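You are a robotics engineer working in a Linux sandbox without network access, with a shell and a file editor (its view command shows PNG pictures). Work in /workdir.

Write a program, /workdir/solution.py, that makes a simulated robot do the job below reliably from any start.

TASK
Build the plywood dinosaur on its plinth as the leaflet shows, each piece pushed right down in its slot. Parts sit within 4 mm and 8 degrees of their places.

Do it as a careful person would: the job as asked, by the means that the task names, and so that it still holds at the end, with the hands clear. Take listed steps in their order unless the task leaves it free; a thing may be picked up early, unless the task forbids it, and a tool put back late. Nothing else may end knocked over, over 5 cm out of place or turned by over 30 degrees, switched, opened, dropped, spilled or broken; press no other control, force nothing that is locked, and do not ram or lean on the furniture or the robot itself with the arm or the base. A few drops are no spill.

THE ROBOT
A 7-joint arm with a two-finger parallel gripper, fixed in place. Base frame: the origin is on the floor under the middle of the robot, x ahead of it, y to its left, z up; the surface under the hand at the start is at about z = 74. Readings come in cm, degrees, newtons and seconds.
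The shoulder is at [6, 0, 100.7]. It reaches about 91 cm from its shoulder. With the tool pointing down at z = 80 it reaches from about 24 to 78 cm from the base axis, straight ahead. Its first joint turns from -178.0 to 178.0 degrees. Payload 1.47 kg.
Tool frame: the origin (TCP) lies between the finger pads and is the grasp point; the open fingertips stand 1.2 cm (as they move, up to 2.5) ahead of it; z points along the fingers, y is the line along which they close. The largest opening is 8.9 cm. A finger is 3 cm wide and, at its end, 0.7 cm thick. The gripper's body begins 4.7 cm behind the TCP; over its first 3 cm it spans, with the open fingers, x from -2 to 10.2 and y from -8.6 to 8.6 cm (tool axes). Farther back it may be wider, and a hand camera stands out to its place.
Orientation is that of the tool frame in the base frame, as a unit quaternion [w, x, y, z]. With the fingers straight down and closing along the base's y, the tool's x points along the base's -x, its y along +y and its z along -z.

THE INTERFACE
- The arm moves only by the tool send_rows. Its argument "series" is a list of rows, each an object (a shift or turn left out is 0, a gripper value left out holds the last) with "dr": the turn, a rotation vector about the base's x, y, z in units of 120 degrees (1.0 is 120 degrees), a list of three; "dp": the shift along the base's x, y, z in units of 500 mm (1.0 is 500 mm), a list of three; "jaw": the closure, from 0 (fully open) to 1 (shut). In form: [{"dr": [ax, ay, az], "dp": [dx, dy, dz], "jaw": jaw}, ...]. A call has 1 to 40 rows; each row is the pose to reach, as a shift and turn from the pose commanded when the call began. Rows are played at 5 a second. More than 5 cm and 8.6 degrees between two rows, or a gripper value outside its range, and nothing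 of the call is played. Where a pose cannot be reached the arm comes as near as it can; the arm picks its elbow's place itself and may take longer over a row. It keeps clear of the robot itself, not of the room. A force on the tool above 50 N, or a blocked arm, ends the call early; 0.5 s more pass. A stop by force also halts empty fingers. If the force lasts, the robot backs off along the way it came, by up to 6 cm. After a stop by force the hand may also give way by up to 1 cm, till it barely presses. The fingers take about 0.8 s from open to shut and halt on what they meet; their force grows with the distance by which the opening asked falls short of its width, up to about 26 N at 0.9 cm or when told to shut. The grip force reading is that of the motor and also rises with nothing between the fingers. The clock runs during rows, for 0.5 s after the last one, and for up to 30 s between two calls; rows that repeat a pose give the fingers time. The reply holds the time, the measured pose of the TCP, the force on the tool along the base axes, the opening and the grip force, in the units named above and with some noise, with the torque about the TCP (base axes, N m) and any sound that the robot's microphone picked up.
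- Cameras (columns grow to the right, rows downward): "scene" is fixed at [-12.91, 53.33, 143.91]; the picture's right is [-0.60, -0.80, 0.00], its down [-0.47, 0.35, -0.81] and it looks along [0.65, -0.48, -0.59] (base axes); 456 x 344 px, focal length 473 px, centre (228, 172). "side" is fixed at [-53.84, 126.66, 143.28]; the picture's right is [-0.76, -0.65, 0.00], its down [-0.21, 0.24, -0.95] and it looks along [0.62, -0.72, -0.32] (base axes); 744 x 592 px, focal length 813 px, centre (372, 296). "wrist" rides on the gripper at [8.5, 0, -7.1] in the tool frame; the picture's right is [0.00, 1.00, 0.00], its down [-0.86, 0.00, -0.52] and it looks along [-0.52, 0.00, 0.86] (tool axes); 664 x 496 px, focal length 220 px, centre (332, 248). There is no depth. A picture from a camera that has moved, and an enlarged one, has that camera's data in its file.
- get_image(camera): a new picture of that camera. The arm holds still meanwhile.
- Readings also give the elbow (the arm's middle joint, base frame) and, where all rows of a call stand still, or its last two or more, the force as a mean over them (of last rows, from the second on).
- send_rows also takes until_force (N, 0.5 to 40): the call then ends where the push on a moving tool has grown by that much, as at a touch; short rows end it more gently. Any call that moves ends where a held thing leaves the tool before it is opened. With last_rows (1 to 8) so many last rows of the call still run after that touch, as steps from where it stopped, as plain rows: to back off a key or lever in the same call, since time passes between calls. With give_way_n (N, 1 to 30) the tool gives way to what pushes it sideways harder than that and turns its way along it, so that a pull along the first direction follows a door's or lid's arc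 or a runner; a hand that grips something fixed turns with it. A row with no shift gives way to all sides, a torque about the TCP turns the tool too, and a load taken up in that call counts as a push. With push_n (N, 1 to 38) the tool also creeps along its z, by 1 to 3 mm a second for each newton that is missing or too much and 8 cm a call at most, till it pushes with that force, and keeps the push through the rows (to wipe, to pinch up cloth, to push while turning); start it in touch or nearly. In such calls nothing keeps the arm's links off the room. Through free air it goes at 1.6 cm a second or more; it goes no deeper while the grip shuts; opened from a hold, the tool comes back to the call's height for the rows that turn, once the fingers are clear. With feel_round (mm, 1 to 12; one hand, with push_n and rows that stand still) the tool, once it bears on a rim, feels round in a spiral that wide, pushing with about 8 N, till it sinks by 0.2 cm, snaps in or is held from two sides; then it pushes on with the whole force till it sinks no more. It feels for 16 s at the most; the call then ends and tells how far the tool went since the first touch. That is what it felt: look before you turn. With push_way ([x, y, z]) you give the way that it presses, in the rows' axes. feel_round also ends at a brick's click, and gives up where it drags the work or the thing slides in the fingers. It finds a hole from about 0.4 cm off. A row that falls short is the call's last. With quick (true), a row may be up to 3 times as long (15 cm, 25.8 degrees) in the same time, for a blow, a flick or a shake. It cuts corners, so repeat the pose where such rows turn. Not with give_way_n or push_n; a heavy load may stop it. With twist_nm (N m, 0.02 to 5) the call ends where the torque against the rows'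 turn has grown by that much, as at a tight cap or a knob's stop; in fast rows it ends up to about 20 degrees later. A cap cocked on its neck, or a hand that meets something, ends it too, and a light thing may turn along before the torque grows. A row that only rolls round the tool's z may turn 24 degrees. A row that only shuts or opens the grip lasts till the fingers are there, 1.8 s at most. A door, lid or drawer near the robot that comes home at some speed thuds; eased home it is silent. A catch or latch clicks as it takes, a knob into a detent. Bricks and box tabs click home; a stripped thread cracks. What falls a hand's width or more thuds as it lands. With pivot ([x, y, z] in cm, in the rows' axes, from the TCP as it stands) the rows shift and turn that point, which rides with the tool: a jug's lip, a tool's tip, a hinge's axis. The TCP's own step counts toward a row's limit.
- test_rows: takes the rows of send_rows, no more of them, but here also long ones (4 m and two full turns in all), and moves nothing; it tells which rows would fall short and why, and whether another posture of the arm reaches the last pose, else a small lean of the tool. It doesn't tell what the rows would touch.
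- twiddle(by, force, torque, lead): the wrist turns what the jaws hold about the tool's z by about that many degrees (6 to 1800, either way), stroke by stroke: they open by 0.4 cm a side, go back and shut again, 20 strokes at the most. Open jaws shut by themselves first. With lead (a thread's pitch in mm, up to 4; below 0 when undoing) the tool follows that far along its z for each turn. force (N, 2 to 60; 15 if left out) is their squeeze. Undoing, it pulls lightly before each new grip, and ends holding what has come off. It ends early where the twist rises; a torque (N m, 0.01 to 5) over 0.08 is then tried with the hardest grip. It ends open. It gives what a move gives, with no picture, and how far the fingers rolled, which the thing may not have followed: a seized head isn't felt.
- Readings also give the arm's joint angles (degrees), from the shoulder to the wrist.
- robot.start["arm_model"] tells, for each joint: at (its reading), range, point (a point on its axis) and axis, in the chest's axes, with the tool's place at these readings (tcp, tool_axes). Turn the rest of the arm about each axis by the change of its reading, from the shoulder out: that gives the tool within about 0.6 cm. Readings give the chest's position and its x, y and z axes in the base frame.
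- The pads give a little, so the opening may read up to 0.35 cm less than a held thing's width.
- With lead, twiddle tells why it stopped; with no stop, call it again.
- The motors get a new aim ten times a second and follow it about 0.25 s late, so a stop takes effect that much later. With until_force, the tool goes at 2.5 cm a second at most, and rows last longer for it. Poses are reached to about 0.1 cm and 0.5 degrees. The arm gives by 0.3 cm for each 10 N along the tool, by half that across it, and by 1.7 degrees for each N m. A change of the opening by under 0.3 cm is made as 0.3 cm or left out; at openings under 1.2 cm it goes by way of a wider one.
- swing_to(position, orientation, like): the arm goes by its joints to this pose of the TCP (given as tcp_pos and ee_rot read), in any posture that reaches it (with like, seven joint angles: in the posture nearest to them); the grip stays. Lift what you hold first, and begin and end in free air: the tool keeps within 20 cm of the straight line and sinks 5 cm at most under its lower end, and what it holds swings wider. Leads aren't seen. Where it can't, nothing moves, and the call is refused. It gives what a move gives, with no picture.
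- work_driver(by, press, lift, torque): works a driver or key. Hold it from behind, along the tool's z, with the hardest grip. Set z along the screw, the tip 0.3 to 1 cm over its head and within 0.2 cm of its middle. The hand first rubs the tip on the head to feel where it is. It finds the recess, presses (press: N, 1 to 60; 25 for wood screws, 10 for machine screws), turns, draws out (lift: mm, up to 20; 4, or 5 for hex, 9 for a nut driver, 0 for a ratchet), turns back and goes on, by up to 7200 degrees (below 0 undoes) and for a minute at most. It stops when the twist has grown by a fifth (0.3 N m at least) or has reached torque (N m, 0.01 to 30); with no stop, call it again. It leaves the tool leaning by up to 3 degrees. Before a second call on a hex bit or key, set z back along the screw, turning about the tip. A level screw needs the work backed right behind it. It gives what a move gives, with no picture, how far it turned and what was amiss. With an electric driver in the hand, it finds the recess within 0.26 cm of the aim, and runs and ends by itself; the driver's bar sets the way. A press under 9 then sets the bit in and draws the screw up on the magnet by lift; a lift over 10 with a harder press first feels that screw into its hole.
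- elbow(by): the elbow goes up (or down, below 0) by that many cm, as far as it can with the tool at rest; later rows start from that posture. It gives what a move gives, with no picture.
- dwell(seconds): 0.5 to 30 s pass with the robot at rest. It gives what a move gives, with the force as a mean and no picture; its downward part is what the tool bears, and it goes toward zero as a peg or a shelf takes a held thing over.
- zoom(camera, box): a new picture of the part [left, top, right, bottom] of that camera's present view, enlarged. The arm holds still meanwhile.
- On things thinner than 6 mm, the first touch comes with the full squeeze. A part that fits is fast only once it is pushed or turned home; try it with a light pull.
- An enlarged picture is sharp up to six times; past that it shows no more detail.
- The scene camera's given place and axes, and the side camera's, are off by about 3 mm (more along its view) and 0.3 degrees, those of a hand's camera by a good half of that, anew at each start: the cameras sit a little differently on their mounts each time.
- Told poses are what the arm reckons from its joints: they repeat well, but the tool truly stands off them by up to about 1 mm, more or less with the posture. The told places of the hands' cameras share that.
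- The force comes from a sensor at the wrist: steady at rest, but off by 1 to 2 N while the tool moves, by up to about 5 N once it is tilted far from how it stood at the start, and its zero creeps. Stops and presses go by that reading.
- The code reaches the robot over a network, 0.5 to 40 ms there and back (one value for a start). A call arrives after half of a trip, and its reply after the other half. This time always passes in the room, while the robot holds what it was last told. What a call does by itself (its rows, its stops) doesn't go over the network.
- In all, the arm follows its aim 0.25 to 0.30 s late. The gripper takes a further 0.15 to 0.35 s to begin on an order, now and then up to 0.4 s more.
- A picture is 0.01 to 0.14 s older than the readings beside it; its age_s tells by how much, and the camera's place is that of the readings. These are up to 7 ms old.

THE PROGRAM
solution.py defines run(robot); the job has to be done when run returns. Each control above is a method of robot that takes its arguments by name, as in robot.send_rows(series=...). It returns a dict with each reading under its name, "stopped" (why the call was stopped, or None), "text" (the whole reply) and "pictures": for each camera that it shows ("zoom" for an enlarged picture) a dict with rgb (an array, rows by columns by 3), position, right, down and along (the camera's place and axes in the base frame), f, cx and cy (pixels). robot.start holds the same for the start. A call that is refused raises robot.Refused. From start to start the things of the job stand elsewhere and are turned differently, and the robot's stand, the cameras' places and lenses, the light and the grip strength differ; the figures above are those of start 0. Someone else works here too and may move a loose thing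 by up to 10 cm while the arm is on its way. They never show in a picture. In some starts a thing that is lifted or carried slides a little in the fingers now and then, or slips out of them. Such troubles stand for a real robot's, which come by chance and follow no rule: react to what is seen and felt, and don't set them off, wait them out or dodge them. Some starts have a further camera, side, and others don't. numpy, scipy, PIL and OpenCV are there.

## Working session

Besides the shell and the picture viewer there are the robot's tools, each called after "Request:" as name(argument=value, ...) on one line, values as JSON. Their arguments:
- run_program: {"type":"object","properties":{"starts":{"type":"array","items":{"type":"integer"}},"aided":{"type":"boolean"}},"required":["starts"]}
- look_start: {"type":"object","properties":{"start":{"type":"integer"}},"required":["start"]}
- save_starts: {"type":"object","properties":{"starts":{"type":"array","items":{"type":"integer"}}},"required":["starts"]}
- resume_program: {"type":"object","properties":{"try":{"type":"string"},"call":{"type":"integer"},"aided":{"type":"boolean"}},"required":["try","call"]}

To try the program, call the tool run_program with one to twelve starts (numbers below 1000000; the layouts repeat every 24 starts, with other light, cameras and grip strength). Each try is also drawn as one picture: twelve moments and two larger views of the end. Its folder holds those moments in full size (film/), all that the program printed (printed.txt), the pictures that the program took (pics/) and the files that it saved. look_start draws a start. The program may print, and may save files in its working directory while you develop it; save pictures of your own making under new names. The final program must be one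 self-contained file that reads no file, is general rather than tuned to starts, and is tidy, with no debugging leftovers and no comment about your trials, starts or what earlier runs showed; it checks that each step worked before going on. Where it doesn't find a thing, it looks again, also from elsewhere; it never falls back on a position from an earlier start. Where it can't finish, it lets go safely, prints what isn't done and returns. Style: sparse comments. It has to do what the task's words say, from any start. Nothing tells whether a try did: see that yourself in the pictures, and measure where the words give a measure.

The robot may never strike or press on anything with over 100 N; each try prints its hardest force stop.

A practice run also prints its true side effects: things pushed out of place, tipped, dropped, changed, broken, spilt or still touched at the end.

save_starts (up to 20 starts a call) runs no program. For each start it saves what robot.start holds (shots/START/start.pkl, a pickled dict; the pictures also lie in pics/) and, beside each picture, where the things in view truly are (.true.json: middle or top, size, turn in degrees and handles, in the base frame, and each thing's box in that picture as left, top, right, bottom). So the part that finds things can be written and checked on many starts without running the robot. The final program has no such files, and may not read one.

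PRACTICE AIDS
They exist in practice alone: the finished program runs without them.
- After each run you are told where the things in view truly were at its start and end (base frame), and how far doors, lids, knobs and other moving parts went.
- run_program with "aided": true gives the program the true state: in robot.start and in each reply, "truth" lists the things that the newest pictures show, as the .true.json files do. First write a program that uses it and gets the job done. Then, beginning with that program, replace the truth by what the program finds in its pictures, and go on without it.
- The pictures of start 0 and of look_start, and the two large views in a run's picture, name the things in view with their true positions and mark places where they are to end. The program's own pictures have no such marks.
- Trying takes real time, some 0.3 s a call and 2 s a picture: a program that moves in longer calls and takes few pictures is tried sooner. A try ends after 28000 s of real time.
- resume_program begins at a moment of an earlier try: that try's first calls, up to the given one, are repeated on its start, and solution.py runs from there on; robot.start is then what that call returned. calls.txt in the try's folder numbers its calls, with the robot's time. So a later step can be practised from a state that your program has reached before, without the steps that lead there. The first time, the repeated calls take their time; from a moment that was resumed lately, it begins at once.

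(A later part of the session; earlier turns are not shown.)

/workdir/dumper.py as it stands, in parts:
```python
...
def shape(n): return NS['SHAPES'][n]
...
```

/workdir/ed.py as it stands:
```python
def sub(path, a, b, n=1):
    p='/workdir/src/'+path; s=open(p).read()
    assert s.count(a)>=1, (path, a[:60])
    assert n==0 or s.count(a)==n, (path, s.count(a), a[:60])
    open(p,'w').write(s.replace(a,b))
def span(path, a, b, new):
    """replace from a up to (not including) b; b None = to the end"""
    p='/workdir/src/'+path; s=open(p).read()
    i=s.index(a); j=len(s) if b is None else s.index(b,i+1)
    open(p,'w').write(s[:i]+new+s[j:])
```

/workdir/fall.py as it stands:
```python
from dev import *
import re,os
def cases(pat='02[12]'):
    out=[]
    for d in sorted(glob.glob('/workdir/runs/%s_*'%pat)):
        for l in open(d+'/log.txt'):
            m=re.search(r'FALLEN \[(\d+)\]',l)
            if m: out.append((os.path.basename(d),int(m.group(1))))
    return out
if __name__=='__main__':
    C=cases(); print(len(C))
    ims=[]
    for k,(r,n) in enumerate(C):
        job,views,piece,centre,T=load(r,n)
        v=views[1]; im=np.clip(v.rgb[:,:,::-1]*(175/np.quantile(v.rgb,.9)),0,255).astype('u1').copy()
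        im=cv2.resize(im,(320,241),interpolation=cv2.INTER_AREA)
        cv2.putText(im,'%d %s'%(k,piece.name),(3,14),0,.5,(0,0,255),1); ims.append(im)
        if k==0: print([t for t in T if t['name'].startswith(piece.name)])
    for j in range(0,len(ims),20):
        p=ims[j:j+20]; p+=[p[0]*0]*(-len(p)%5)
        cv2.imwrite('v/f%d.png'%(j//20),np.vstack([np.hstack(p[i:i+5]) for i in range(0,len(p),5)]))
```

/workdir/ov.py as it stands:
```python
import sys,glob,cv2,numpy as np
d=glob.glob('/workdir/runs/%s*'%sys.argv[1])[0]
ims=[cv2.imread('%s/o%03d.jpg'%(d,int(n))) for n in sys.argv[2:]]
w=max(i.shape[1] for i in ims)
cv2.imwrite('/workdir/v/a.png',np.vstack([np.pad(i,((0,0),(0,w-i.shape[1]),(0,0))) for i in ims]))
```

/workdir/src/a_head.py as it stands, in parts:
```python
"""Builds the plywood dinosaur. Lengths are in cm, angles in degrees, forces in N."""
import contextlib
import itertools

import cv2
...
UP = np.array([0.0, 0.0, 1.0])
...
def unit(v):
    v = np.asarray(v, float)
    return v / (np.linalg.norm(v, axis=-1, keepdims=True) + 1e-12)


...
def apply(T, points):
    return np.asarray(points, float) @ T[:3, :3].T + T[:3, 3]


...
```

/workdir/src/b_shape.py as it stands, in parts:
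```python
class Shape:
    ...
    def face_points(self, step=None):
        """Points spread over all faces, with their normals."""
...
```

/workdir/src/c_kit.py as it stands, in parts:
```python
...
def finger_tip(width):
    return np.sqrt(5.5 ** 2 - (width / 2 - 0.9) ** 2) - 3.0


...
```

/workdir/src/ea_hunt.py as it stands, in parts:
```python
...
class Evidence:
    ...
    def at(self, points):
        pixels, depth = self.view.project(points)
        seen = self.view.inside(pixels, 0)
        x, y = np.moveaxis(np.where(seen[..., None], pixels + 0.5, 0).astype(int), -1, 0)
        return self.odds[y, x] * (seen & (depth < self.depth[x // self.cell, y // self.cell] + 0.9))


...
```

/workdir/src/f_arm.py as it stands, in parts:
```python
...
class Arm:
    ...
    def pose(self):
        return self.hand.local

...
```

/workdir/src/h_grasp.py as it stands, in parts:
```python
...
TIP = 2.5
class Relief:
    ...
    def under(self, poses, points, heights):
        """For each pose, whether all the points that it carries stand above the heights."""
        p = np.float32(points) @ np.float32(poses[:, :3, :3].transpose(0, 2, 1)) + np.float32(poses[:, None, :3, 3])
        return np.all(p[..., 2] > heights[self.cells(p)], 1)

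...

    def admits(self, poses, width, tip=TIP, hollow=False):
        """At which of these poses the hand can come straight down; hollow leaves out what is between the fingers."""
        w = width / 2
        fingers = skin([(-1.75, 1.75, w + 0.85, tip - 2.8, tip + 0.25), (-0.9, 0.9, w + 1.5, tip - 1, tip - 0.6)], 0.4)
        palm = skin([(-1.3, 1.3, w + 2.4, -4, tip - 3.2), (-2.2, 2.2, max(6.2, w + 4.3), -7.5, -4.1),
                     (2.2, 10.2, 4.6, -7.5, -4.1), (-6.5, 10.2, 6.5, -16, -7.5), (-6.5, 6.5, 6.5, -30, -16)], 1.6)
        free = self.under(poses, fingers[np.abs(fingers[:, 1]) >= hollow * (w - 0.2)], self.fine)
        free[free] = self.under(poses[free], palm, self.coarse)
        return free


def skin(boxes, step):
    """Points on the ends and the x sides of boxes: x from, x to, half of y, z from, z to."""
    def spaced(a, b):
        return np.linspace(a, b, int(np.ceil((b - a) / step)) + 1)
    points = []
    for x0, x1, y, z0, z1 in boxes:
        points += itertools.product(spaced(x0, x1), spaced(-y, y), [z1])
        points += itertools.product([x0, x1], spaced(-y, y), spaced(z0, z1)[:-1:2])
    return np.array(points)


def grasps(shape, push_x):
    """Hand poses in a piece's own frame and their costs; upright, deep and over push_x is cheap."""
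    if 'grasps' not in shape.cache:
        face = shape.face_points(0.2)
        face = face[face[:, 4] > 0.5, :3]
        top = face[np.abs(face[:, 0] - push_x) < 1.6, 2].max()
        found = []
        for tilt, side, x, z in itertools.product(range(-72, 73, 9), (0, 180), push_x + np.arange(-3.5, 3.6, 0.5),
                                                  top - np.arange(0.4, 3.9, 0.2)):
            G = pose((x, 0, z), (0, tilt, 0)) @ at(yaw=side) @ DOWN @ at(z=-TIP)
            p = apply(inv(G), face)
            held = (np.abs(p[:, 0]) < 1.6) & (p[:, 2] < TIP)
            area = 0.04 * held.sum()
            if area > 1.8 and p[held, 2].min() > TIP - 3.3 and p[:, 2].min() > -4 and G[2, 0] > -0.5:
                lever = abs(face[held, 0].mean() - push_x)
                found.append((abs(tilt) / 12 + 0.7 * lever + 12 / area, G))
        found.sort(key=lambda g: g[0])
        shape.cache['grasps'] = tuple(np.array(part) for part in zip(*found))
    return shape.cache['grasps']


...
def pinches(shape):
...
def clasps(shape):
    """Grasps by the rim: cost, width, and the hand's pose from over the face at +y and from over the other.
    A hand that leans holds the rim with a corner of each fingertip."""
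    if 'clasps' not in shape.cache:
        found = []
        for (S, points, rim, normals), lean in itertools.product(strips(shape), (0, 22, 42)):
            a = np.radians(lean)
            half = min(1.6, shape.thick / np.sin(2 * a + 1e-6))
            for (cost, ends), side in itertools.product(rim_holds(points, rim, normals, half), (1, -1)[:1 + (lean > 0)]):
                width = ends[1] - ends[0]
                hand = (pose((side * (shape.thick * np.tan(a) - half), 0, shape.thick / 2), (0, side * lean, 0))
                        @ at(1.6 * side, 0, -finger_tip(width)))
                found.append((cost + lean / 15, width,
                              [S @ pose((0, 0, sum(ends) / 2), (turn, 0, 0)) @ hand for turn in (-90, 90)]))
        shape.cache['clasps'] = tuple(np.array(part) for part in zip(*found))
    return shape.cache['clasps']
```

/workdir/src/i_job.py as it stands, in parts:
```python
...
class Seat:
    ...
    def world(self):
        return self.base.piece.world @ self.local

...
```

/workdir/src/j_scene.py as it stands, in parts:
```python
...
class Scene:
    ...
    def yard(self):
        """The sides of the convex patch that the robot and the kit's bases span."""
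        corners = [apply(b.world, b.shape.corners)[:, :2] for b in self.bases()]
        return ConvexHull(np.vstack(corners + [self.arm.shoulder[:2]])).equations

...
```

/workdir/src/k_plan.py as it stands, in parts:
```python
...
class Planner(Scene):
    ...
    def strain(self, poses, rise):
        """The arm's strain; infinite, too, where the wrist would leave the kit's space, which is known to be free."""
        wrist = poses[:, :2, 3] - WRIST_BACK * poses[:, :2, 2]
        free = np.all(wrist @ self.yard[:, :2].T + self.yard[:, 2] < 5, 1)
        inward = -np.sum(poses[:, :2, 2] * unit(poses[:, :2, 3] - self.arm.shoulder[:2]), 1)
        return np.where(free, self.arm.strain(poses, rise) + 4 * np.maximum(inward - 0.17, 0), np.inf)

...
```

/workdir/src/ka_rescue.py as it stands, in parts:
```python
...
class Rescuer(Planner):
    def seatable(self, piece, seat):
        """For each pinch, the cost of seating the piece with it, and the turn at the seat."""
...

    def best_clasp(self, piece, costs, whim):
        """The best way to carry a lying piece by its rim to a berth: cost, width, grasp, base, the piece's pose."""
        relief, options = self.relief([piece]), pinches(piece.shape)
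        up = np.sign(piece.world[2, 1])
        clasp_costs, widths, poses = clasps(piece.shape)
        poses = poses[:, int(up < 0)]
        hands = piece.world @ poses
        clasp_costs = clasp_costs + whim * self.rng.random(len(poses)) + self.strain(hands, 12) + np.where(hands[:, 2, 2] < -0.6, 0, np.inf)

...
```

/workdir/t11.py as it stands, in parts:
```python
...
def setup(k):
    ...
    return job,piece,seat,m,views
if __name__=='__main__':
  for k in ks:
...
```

View /workdir/v/a.png

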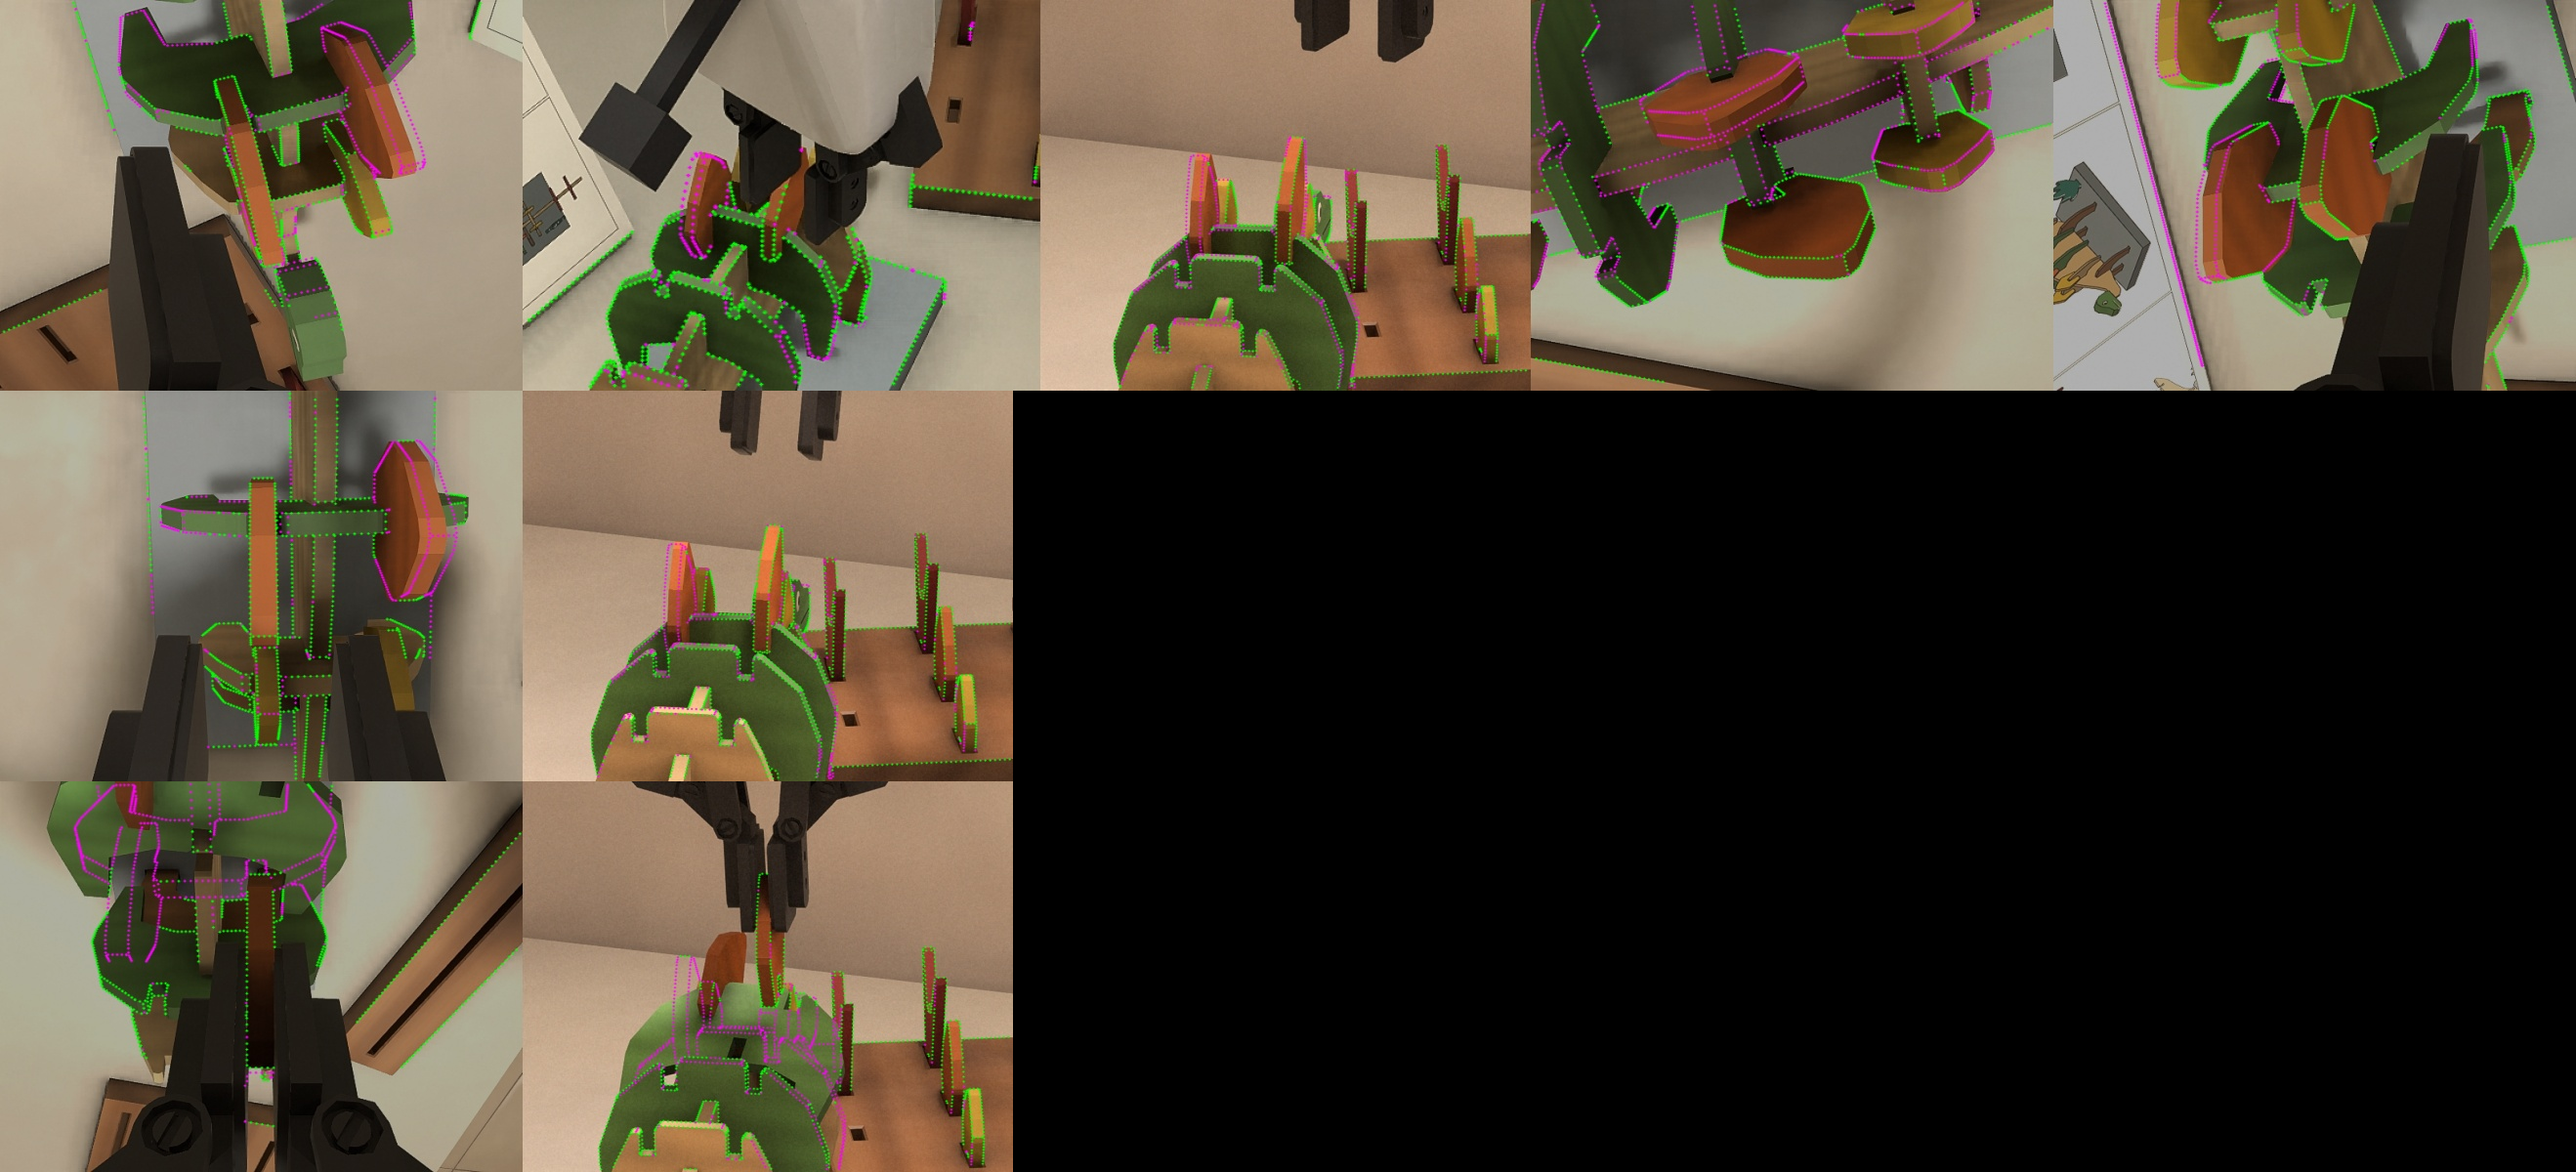

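```bash
cd /workdir && for s in 104 103; do sed -n '/===== final/,$p' runs/031_start$s/log.txt | grep -E "check|AMISS|seated" | cut -c1-170 | head -21; done; python3 ov.py 031_start104 81
```

```text
  374   check wide leg [0.06 0.77] [0.56 0.6  0.78 0.34 0.3  0.28 0.59 0.72 0.54 0.23] 
  374   check narrow leg [0.05 0.25] [0.33 0.66 0.73 0.47 0.   0.34 0.75 0.8  0.38 0.  ] 
  374   check fern [0.05 0.1 ] [0.34 0.54 0.84 0.35 0.44 0.69 0.86 0.89 0.58 0.79] 
  374   check backbone [0.07 0.25] [0.36 0.76 0.85 0.64 0.5  0.67 0.75 0.84 0.56 0.58] 
  374   check head [0.06 2.45] [0.78 0.82 0.84 0.47 0.   0.84 0.82 0.86 0.77 0.  ] 
  374   check small rib [0.02 0.3 ] [0.37 0.58 0.71 0.58 0.29 0.66 0.6  0.6  0.55 0.49] 
  374   check large rib [0.02 0.2 ] [0.68 0.62 0.83 0.3  0.47 0.6  0.66 0.73 0.61 0.43] 
  374   check large rib [0.02 0.77] [0.51 0.6  0.76 0.31 0.48 0.51 0.65 0.69 0.69 0.55] 
  374   check small rib [0.03 0.48] [0.53 0.52 0.79 0.52 0.34 0.24 0.24 0.25 0.55 0.44] 
  374   check yellow plate [0.01 0.23] [0.1  0.5  0.65 0.73 0.   0.91 0.92 0.94 0.63 0.  ] 
  374   check yellow plate [0.01 0.22] [0.74 0.58 0.76 0.32 0.2  0.7  0.8  0.87 0.84 0.64] 
  374   check orange plate [0.03 0.43] [0.22 0.65 0.82 0.63 0.12 0.83 0.88 0.9  0.67 0.  ] 
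  374   check orange plate [0.02 0.07] [0.42 0.63 0.86 0.39 0.34 0.78 0.83 0.87 0.86 0.6 ] 
  374   check orange plate [0.04 0.34] [0.22 0.58 0.76 0.55 0.21 0.73 0.84 0.87 0.66 0.72] 
  374   check orange plate [0.05 0.36] [0.42 0.76 0.94 0.34 0.3  0.78 0.79 0.83 0.88 0.8 ] 
  374   check yellow plate [0.03 0.27] [0.   0.55 0.77 0.62 0.34 0.   0.79 0.82 0.64 0.78] 
  374   check yellow plate [0.01 0.11] [0.12 0.7  0.78 0.32 0.35 0.   0.54 0.67 0.81 0.84] 
  374   check tail spikes [0.02 0.42] [0.35 0.59 0.72 0.49 0.65 0.77 0.65 0.71 0.72 0.64] 
  374   check tail spikes [0.07 0.88] [0.67 0.72 0.83 0.55 0.65 0.71 0.74 0.82 0.8  0.73] 
  374 AMISS ['small rib'] [081]
  380   check wide leg [0.01 0.16] [0.67 0.64 0.66 0.46 0.23 0.41 0.62 0.77 0.36 0.4 ] 
  380   check narrow leg [0.03 0.2 ] [0.49 0.58 0.7  0.4  0.5  0.41 0.75 0.88 0.39 0.  ] 
  380   check fern [0.02 0.08] [0.64 0.58 0.77 0.35 0.63 0.63 0.87 0.87 0.66 0.75] 
  380   check backbone [0.03 0.1 ] [0.5  0.59 0.73 0.61 0.61 0.68 0.83 0.74 0.6  0.58] 
  380   check head [0.1  2.39] [0.63 0.81 0.91 0.76 0.   0.79 0.86 0.86 0.75 0.  ] 
  380   check small rib [0.01 0.31] [0.33 0.5  0.64 0.55 0.   0.67 0.68 0.75 0.54 0.22] 
  380   check large rib [0.01 0.45] [0.66 0.66 0.76 0.35 0.51 0.61 0.7  0.83 0.59 0.53] 
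  380   check large rib [0.02 0.05] [0.39 0.63 0.66 0.33 0.58 0.55 0.65 0.71 0.64 0.59] 
  380   check small rib [0.01 0.37] [0.   0.63 0.62 0.63 0.52 0.13 0.25 0.28 0.54 0.54] 
  380   check yellow plate [0.02 0.59] [0.39 0.39 0.72 0.54 0.   0.82 0.92 0.92 0.7  0.  ] 
  380   check yellow plate [0.03 0.38] [0.66 0.51 0.72 0.5  0.55 0.7  0.84 0.88 0.85 0.51] 
  380   check orange plate [0.03 0.16] [0.5  0.65 0.86 0.59 0.   0.73 0.88 0.83 0.7  0.  ] 
  380   check orange plate [0.03 0.06] [0.33 0.54 0.86 0.54 0.53 0.76 0.85 0.84 0.87 0.72] 
  380   check orange plate [0.02 0.26] [0.35 0.63 0.88 0.6  0.76 0.69 0.83 0.79 0.73 0.86] 
  380   check orange plate [0.01 0.1 ] [0.41 0.73 0.86 0.38 0.31 0.77 0.81 0.8  0.88 0.83] 
  380   check yellow plate [0.03 0.27] [0.   0.53 0.78 0.72 0.35 0.   0.79 0.72 0.65 0.89] 
  380   check yellow plate [0.03 0.28] [0.47 0.65 0.89 0.43 0.38 0.76 0.69 0.7  0.77 0.74] 
  380   check tail spikes [0.03 0.29] [0.   0.44 0.47 0.52 0.63 0.   0.67 0.76 0.77 0.61] 
  380   check tail spikes [0.02 0.37] [0.   0.7  0.62 0.62 0.75 0.   0.79 0.75 0.8  0.64] 
  380 seated [] [084]
```

View /workdir/v/a.png

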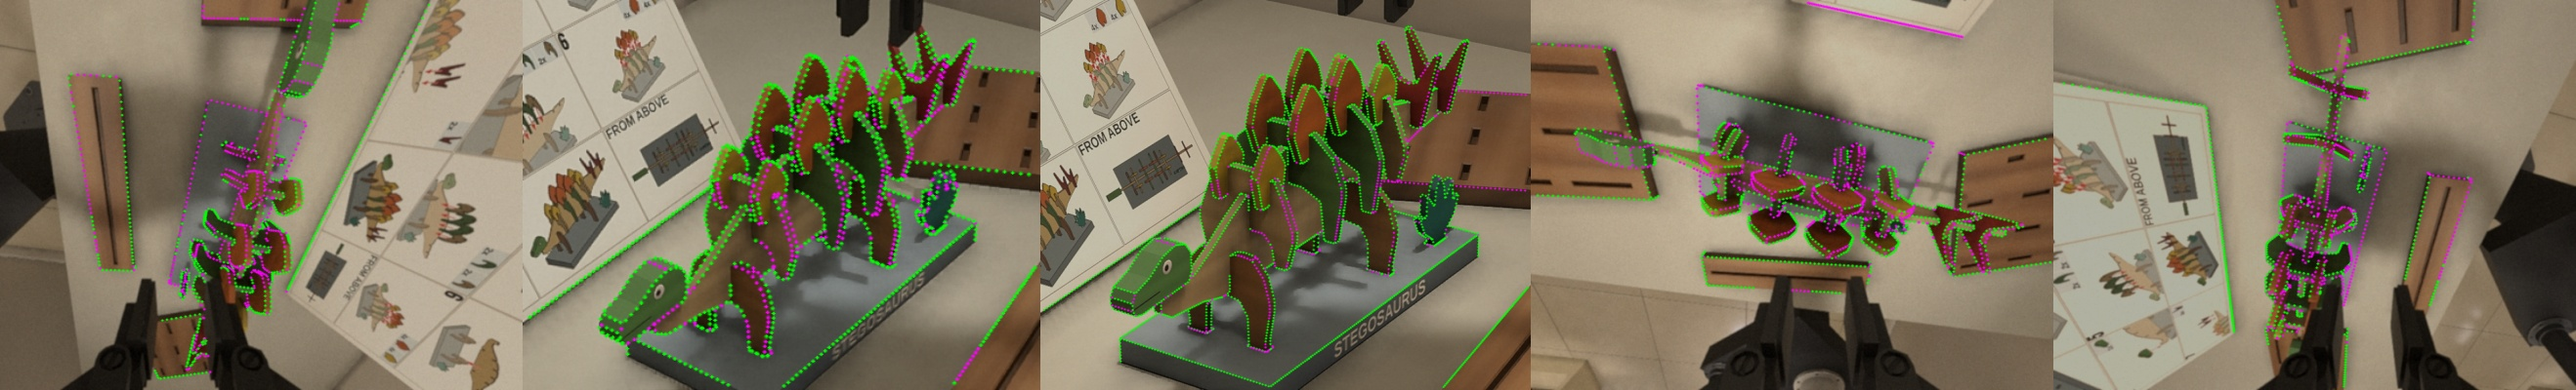

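```bash
cd /workdir && cat > t16.py <<'E'
from t11 import *
def render(job,piece,eye,size=330,span=26):
    c=piece.middle; z=unit(c-eye); x=unit(np.cross(z,UP+[1e-3,0,0])); y=np.cross(z,x)
    im=np.full((size,size,3),200,np.uint8); faces=[]
    col=dict(blue=(170,140,110),green=(50,120,60),rack=(70,100,150),birch=(130,170,200),leg=(40,70,110),yellow=(30,190,210),orange=(30,110,220),red=(40,40,170),teal=(130,130,20),print=(240,240,240))
    P=[];Cs=[]
    for b in job.bodies:
        p=b.shape.face_points(0.09 if b.shape.thick<2 else 0.11); T=b.world
        w=apply(T,p[:,:3]); k=np.linalg.norm(w-c,axis=1)<span
        n=p[k,3:]@T[:3,:3].T; sh=0.6+0.4*np.abs(n@unit([.3,.5,1]))
        P.append(w[k]); Cs.append(sh[:,None]*np.array((255,0,255) if b is piece else col[b.shape.colour]))
    P=np.vstack(P)-c;Cs=np.vstack(Cs); o=np.argsort(-P@z)
    u=(np.c_[P@x,P@y][o]*size/span+size/2).astype(int); k=np.all((u>=0)&(u<size-1),1); u=u[k]; Cs=Cs[o][k]
    idx=np.full((size,size),-1)
    for a in (0,1):
        for b in (0,1): np.maximum.at(idx,(u[:,1]+a,u[:,0]+b),np.arange(len(u)))
    im[idx>=0]=Cs[idx[idx>=0]]
    return im
def pair(job,piece,label,size=250):
    out=unit((piece.middle-job.arm.shoulder)*[1,1,0])
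    a=render(job,piece,piece.middle+100*UP-out,size); b=render(job,piece,piece.middle+35*UP-out*80+np.cross(UP,out)*40,size)
    cv2.putText(a,label,(3,14),0,.5,(0,0,255),1); return np.hstack([a,b])
def sheet(ims,cols=3):
    ims+=[ims[0]*0]*(-len(ims)%cols)
    cv2.imwrite('v/a.png',np.vstack([np.hstack(ims[i:i+cols]) for i in range(0,len(ims),cols)]))
if __name__=='__main__':
    ims=[]
    for k in ks:
        job,piece,seat,m,_=setup(k); ims.append(pair(job,piece,'%d %s'%(k,piece.name)))
    sheet(ims)
E
python3 t16.py 20 47 48 54 55 57 60 5 12 19 26 27 28 38 41 44 50 53
```

```text
(no output)
```

View /workdir/v/a.png

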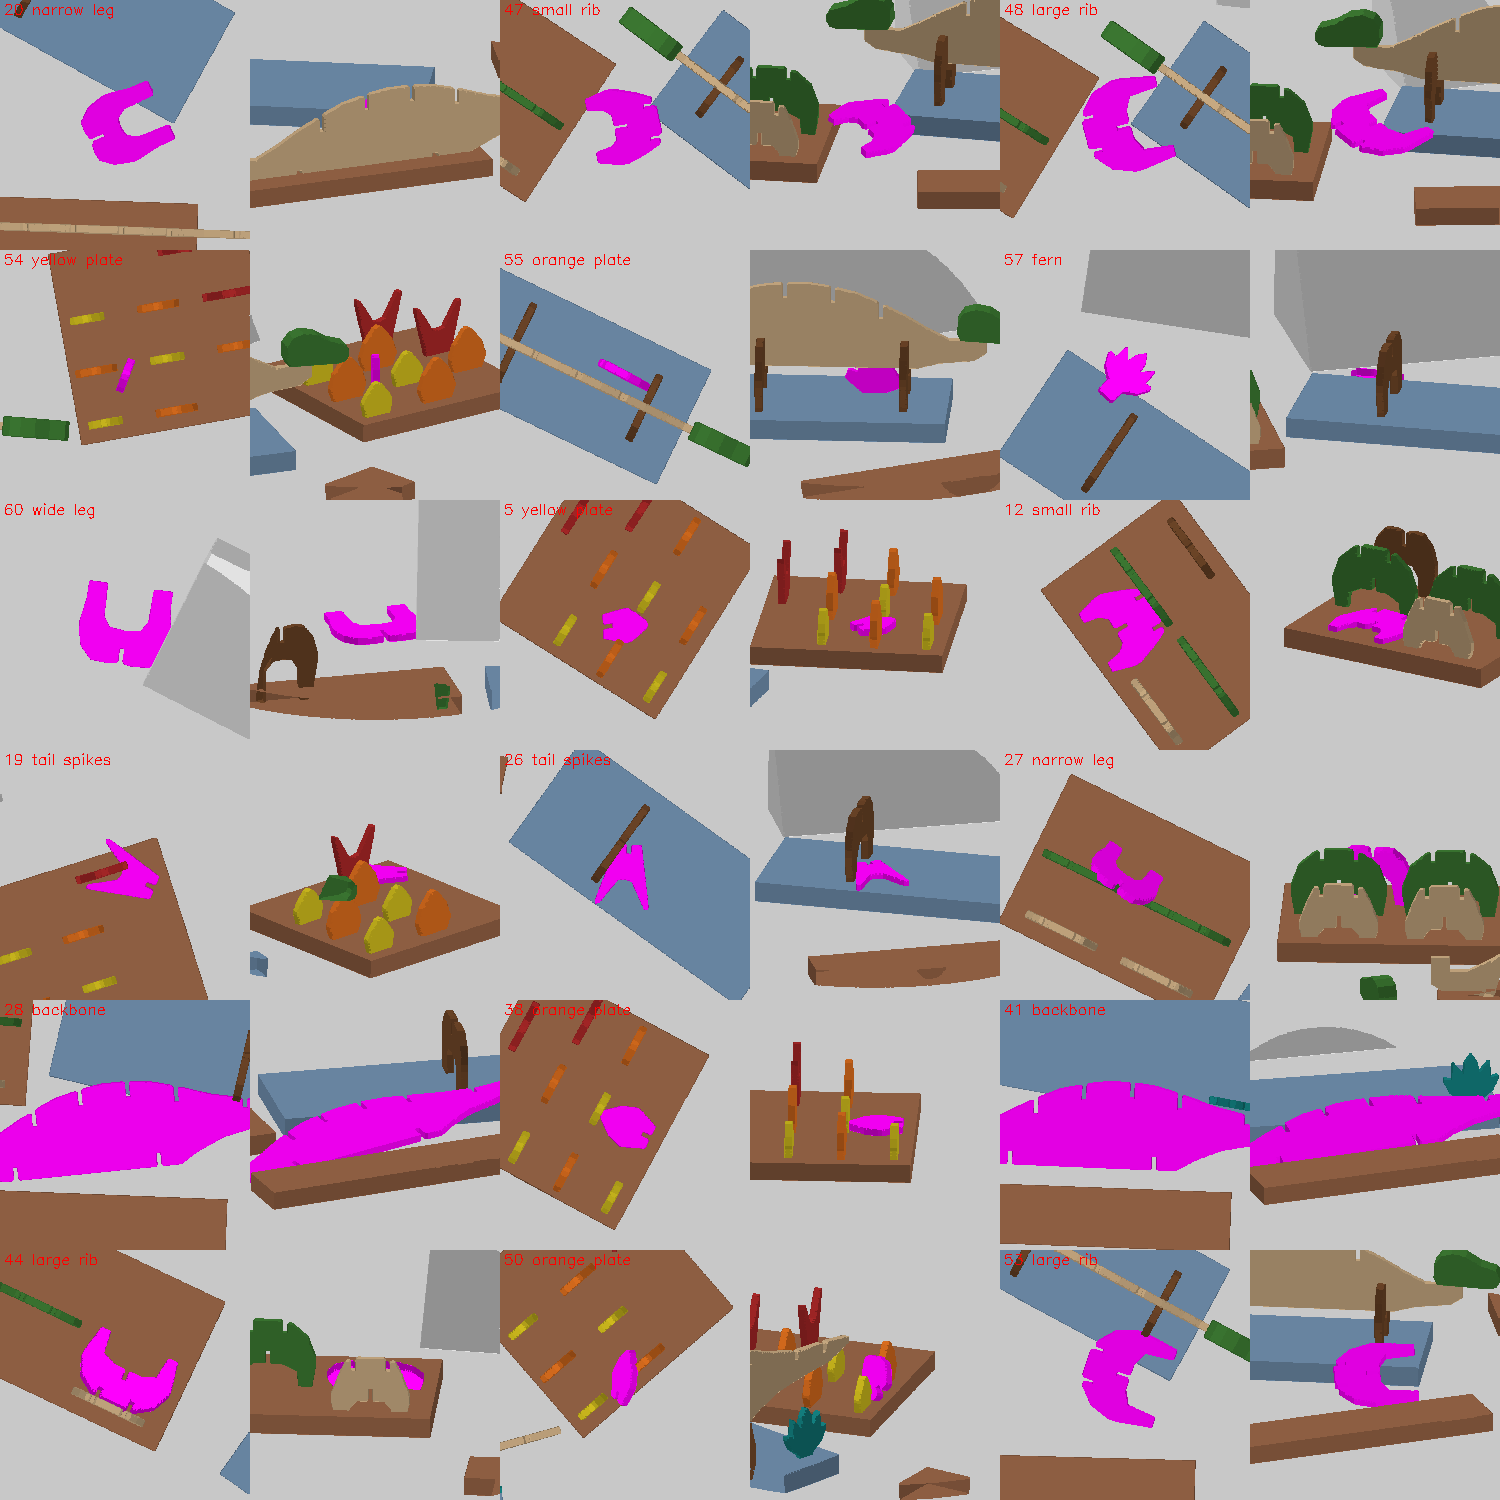

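```bash
cd /workdir && cat > t17.py <<'E'
from t11 import *
for k in ks:
    job,piece,seat,m,_=setup(k); self=job
    costs,turns=job.seatable(piece,seat)
    relief, options = self.relief([piece]), pinches(piece.shape)
    up = np.sign(piece.world[2, 1])
    cc, widths, poses = clasps(piece.shape)
    poses = poses[:, int(up < 0)]
    hands = piece.world @ poses
    st=self.strain(hands, 12); ok=np.isfinite(st)&(hands[:,2,2]<-.6)
    def room(hand, width):
        poses = np.array([hand, hand @ at(z=-2.5)])
        return relief.admits(poses, min(width + 1.4, 8.9), finger_tip(width) - 0.55, True).all()
    us=[i for i in np.flatnonzero(ok) if room(hands[i],widths[i])]
    print(k,piece.name,'clasps',len(cc),'reach',ok.sum(),'room',len(us),'seatable',np.isfinite(costs).sum())
    c2 = costs + [p.cost if p.near > 1 else np.inf for p in options]
    berths=[]
    for j in np.argsort(c2)[:16]:
        side = up * np.sign(options[j].G[1, 1]); b=self.berths(piece, options[j], side, relief); berths+=[(c2[j]+c,base,T) for c,base,T in b]
    print('  berths',len(berths),{b[1].name for b in berths}, 'usable cost',np.sort(cc[us])[:5], 'widths',np.unique(np.round(widths[us])), 'tilt',np.unique(np.round(np.degrees(np.arccos(-hands[us,2,2])),-1)))
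    if us and berths:
        berths = sorted(berths, key=lambda b: b[0])
        n=0;n2=0
        for r,(c,base,T) in enumerate(berths):
            s=self.strain(T@poses[us],10)
            for j in np.flatnonzero(np.isfinite(s))[:8]:
                n+=1
                if room(T@poses[us[j]],widths[us[j]]): 
                    n2+=1
                    if n2==1: print('  first at berth rank',r,base.name,c)
        print('  pairs',n,n2)
E
python3 t17.py 20 47 48 57 60 54 55
```

```text
20 narrow leg clasps 1372 reach 1107 room 333 seatable 596
  berths 3 {'plinth'} usable cost [2.38 2.62 2.7  2.89 2.93] widths [1. 2. 3. 4. 7. 8.] tilt [10. 20. 30. 40. 50.]
  pairs 24 0
47 small rib clasps 1206 reach 901 room 59 seatable 270
  berths 103 {'plinth'} usable cost [2.55 3.05 3.05 3.47 3.47] widths [1. 2. 4. 5. 6. 7. 8.] tilt [10. 20. 30. 40.]
  pairs 824 0
48 large rib clasps 750 reach 545 room 86 seatable 480
  berths 8 {'plinth', 'rib rack'} usable cost [1.68 1.68 2.16 2.16 2.35] widths [1. 2. 3. 4. 5. 8.] tilt [10. 20. 30. 40. 50.]
  pairs 64 0
57 fern clasps 1190 reach 134 room 4 seatable 236
  berths 10 {'plinth', 'plate rack'} usable cost [6.02 6.63 6.67 7.25] widths [5.] tilt [20.]
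  pairs 15 0
60 wide leg clasps 870 reach 57 room 15 seatable 618
  berths 0 set() usable cost [6.08 6.62 6.74 6.91 7.63] widths [2.] tilt [40.]
54 yellow plate clasps 828 reach 40 room 0 seatable 322
  berths 306 {'plinth', 'plate rack', 'backbone rack'} usable cost [] widths [] tilt []
55 orange plate clasps 902 reach 5 room 0 seatable 458
  berths 277 {'plinth', 'plate rack', 'backbone rack'} usable cost [] widths [] tilt []
```

```bash
cd /workdir && cat ed.py && cp -r src src_old_031 && cat > e1.py <<'E'
from ed import *
sub('a_head','import contextlib\n','import contextlib\nimport functools\n')
span('h_grasp','    def admits(self','def grasps(','''    def admits(self, poses, width, tip=TIP, hollow=False):
        """At which of these poses the hand can come straight down; hollow leaves out what is between the fingers."""
        fingers, palm = hand_points(round(width, 1), round(tip / 0.05) * 0.05, hollow)
        free = self.under(poses, fingers, self.fine)
        free[free] = self.under(poses[free], palm, self.coarse)
        return free


def skin(boxes, step):
    """Points on the ends and the x sides of boxes: x from, x to, half of y, z from, z to."""
    def spaced(a, b):
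        return np.linspace(a, b, int(np.ceil((b - a) / step)) + 1)
    points = []
    for x0, x1, y, z0, z1 in boxes:
        points += itertools.product(spaced(x0, x1), spaced(-y, y), [z1])
        points += itertools.product([x0, x1], spaced(-y, y), spaced(z0, z1)[:-1:2])
    return np.array(points, np.float32)


@functools.lru_cache(None)
def hand_points(width, tip, hollow):
    w = width / 2
    fingers = skin([(-1.75, 1.75, w + 0.85, tip - 2.8, tip + 0.25), (-0.9, 0.9, w + 1.5, tip - 1, tip - 0.6)], 0.4)
    palm = skin([(-1.3, 1.3, w + 2.4, -4, tip - 3.2), (-2.2, 2.2, max(6.2, w + 4.3), -7.5, -4.1),
                 (2.2, 10.2, 4.6, -7.5, -4.1), (-6.5, 10.2, 6.5, -16, -7.5), (-6.5, 6.5, 6.5, -30, -16)], 1.6)
    return fingers[np.abs(fingers[:, 1]) >= hollow * (w - 0.2)], palm


''')
span('ka_rescue','    def best_clasp(',None,'''    def claspable(self, relief, hands, width):
        """The strain of a clasp at each of the hand's poses, infinite where it has no room."""
        strain = self.strain(hands, 11) + np.where(hands[:, 2, 2] < -0.6, 0, np.inf)
        for poses in (hands, hands @ at(z=-2.5)):
            i = np.flatnonzero(np.isfinite(strain))
            strain[i[~relief.admits(poses[i], min(width + 1.4, 8.9), finger_tip(width) - 0.55, True)]] = np.inf
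        return strain

    def best_clasp(self, piece, costs, whim):
        """The best way to carry a lying piece by its rim to a berth: cost, width, grasp, base, the piece's pose."""
        relief, options = self.relief([piece]), pinches(piece.shape)
        up = np.sign(piece.world[2, 1])
        holds = [(cost + whim * self.rng.random() + self.claspable(relief, piece.world @ G[None], width)[0], width, G)
                 for cost, width, both in clasps(piece.shape) for G in [both[int(up < 0)]]]
        holds = sorted([h for h in holds if np.isfinite(h[0])], key=lambda h: h[0])
        costs = costs + [p.cost if p.near > 1 else np.inf for p in options]
        best = (np.inf,)
        for k in np.argsort(costs)[:200]:
            if not holds or costs[k] + holds[0][0] + 0.5 >= best[0]:
                break
            berths = self.berths(piece, options[k], up * np.sign(options[k].G[1, 1]), relief)
            if berths:
                sums, bases, places = zip(*berths)
                for cost, width, G in holds:
                    if costs[k] + cost + min(sums) < best[0]:
                        totals = costs[k] + cost + self.claspable(relief, np.array(places) @ G, width) + sums
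                        j = np.argmin(totals)
                        best = (totals[j], width, G, bases[j], places[j]) if totals[j] < best[0] else best
        return best if np.isfinite(best[0]) else None


''')
sub('h_grasp',"""        shape.cache['clasps'] = tuple(np.array(part) for part in zip(*found))
""","""        shape.cache['clasps'] = found
""")
E
sed -n 1,30p ed.py
```

```text
def sub(path, a, b, n=1):
    p='/workdir/src/'+path; s=open(p).read()
    assert s.count(a)>=1, (path, a[:60])
    assert n==0 or s.count(a)==n, (path, s.count(a), a[:60])
    open(p,'w').write(s.replace(a,b))
def span(path, a, b, new):
    """replace from a up to (not including) b; b None = to the end"""
    p='/workdir/src/'+path; s=open(p).read()
    i=s.index(a); j=len(s) if b is None else s.index(b,i+1)
    open(p,'w').write(s[:i]+new+s[j:])
def sub(path, a, b, n=1):
    p='/workdir/src/'+path; s=open(p).read()
    assert s.count(a)>=1, (path, a[:60])
    assert n==0 or s.count(a)==n, (path, s.count(a), a[:60])
    open(p,'w').write(s.replace(a,b))
def span(path, a, b, new):
    """replace from a up to (not including) b; b None = to the end"""
    p='/workdir/src/'+path; s=open(p).read()
    i=s.index(a); j=len(s) if b is None else s.index(b,i+1)
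    open(p,'w').write(s[:i]+new+s[j:])
```

```bash
cd /workdir && sed -i "s/'a_head'/'a_head.py'/; s/'h_grasp'/'h_grasp.py'/; s/'ka_rescue'/'ka_rescue.py'/" e1.py && python3 e1.py && python3 - <<'E'
from ed import *
sub('k_plan.py',"""        free = np.all(wrist @ self.yard[:, :2].T + self.yard[:, 2] < 5, 1)
""","""        free = np.all(np.c_[wrist, np.ones(len(wrist))] @ self.yard.T < 5, 1)
""")
E
python3 t11.py 20 47 48 57 60 10 21 28 19 26 12
```

```text
20 narrow leg r44 slope 16 C9.1 w1.5 l22 t6 | 47 small rib r46 slope 20 C12.3 w8.0 l22 t3 | 48 large rib r48 slope 16 OVER C13.5 w4.5 l0 t6 | 57 fern r68 slope 26 ANY inf t4 | 60 wide leg r77 slope  0 OVER ANY inf t7 | 10 backbone r36 slope 16 C10.0 w6.6 l22 t2 | 21 backbone r44 slope 18 C9.8 w6.6 l22 t1 | 28 backbone r39 slope  8 OVER C11.0 w6.6 l22 t2 | 19 tail spikes r66 slope  0 OVER C8.8 w3.6 l0 t1 | 26 tail spikes r57 slope  0 OVER C7.4 w5.4 l0 t1 | 12 small rib r56 slope  0 OVER C5.7 w8.0 l0 t1 | 
```

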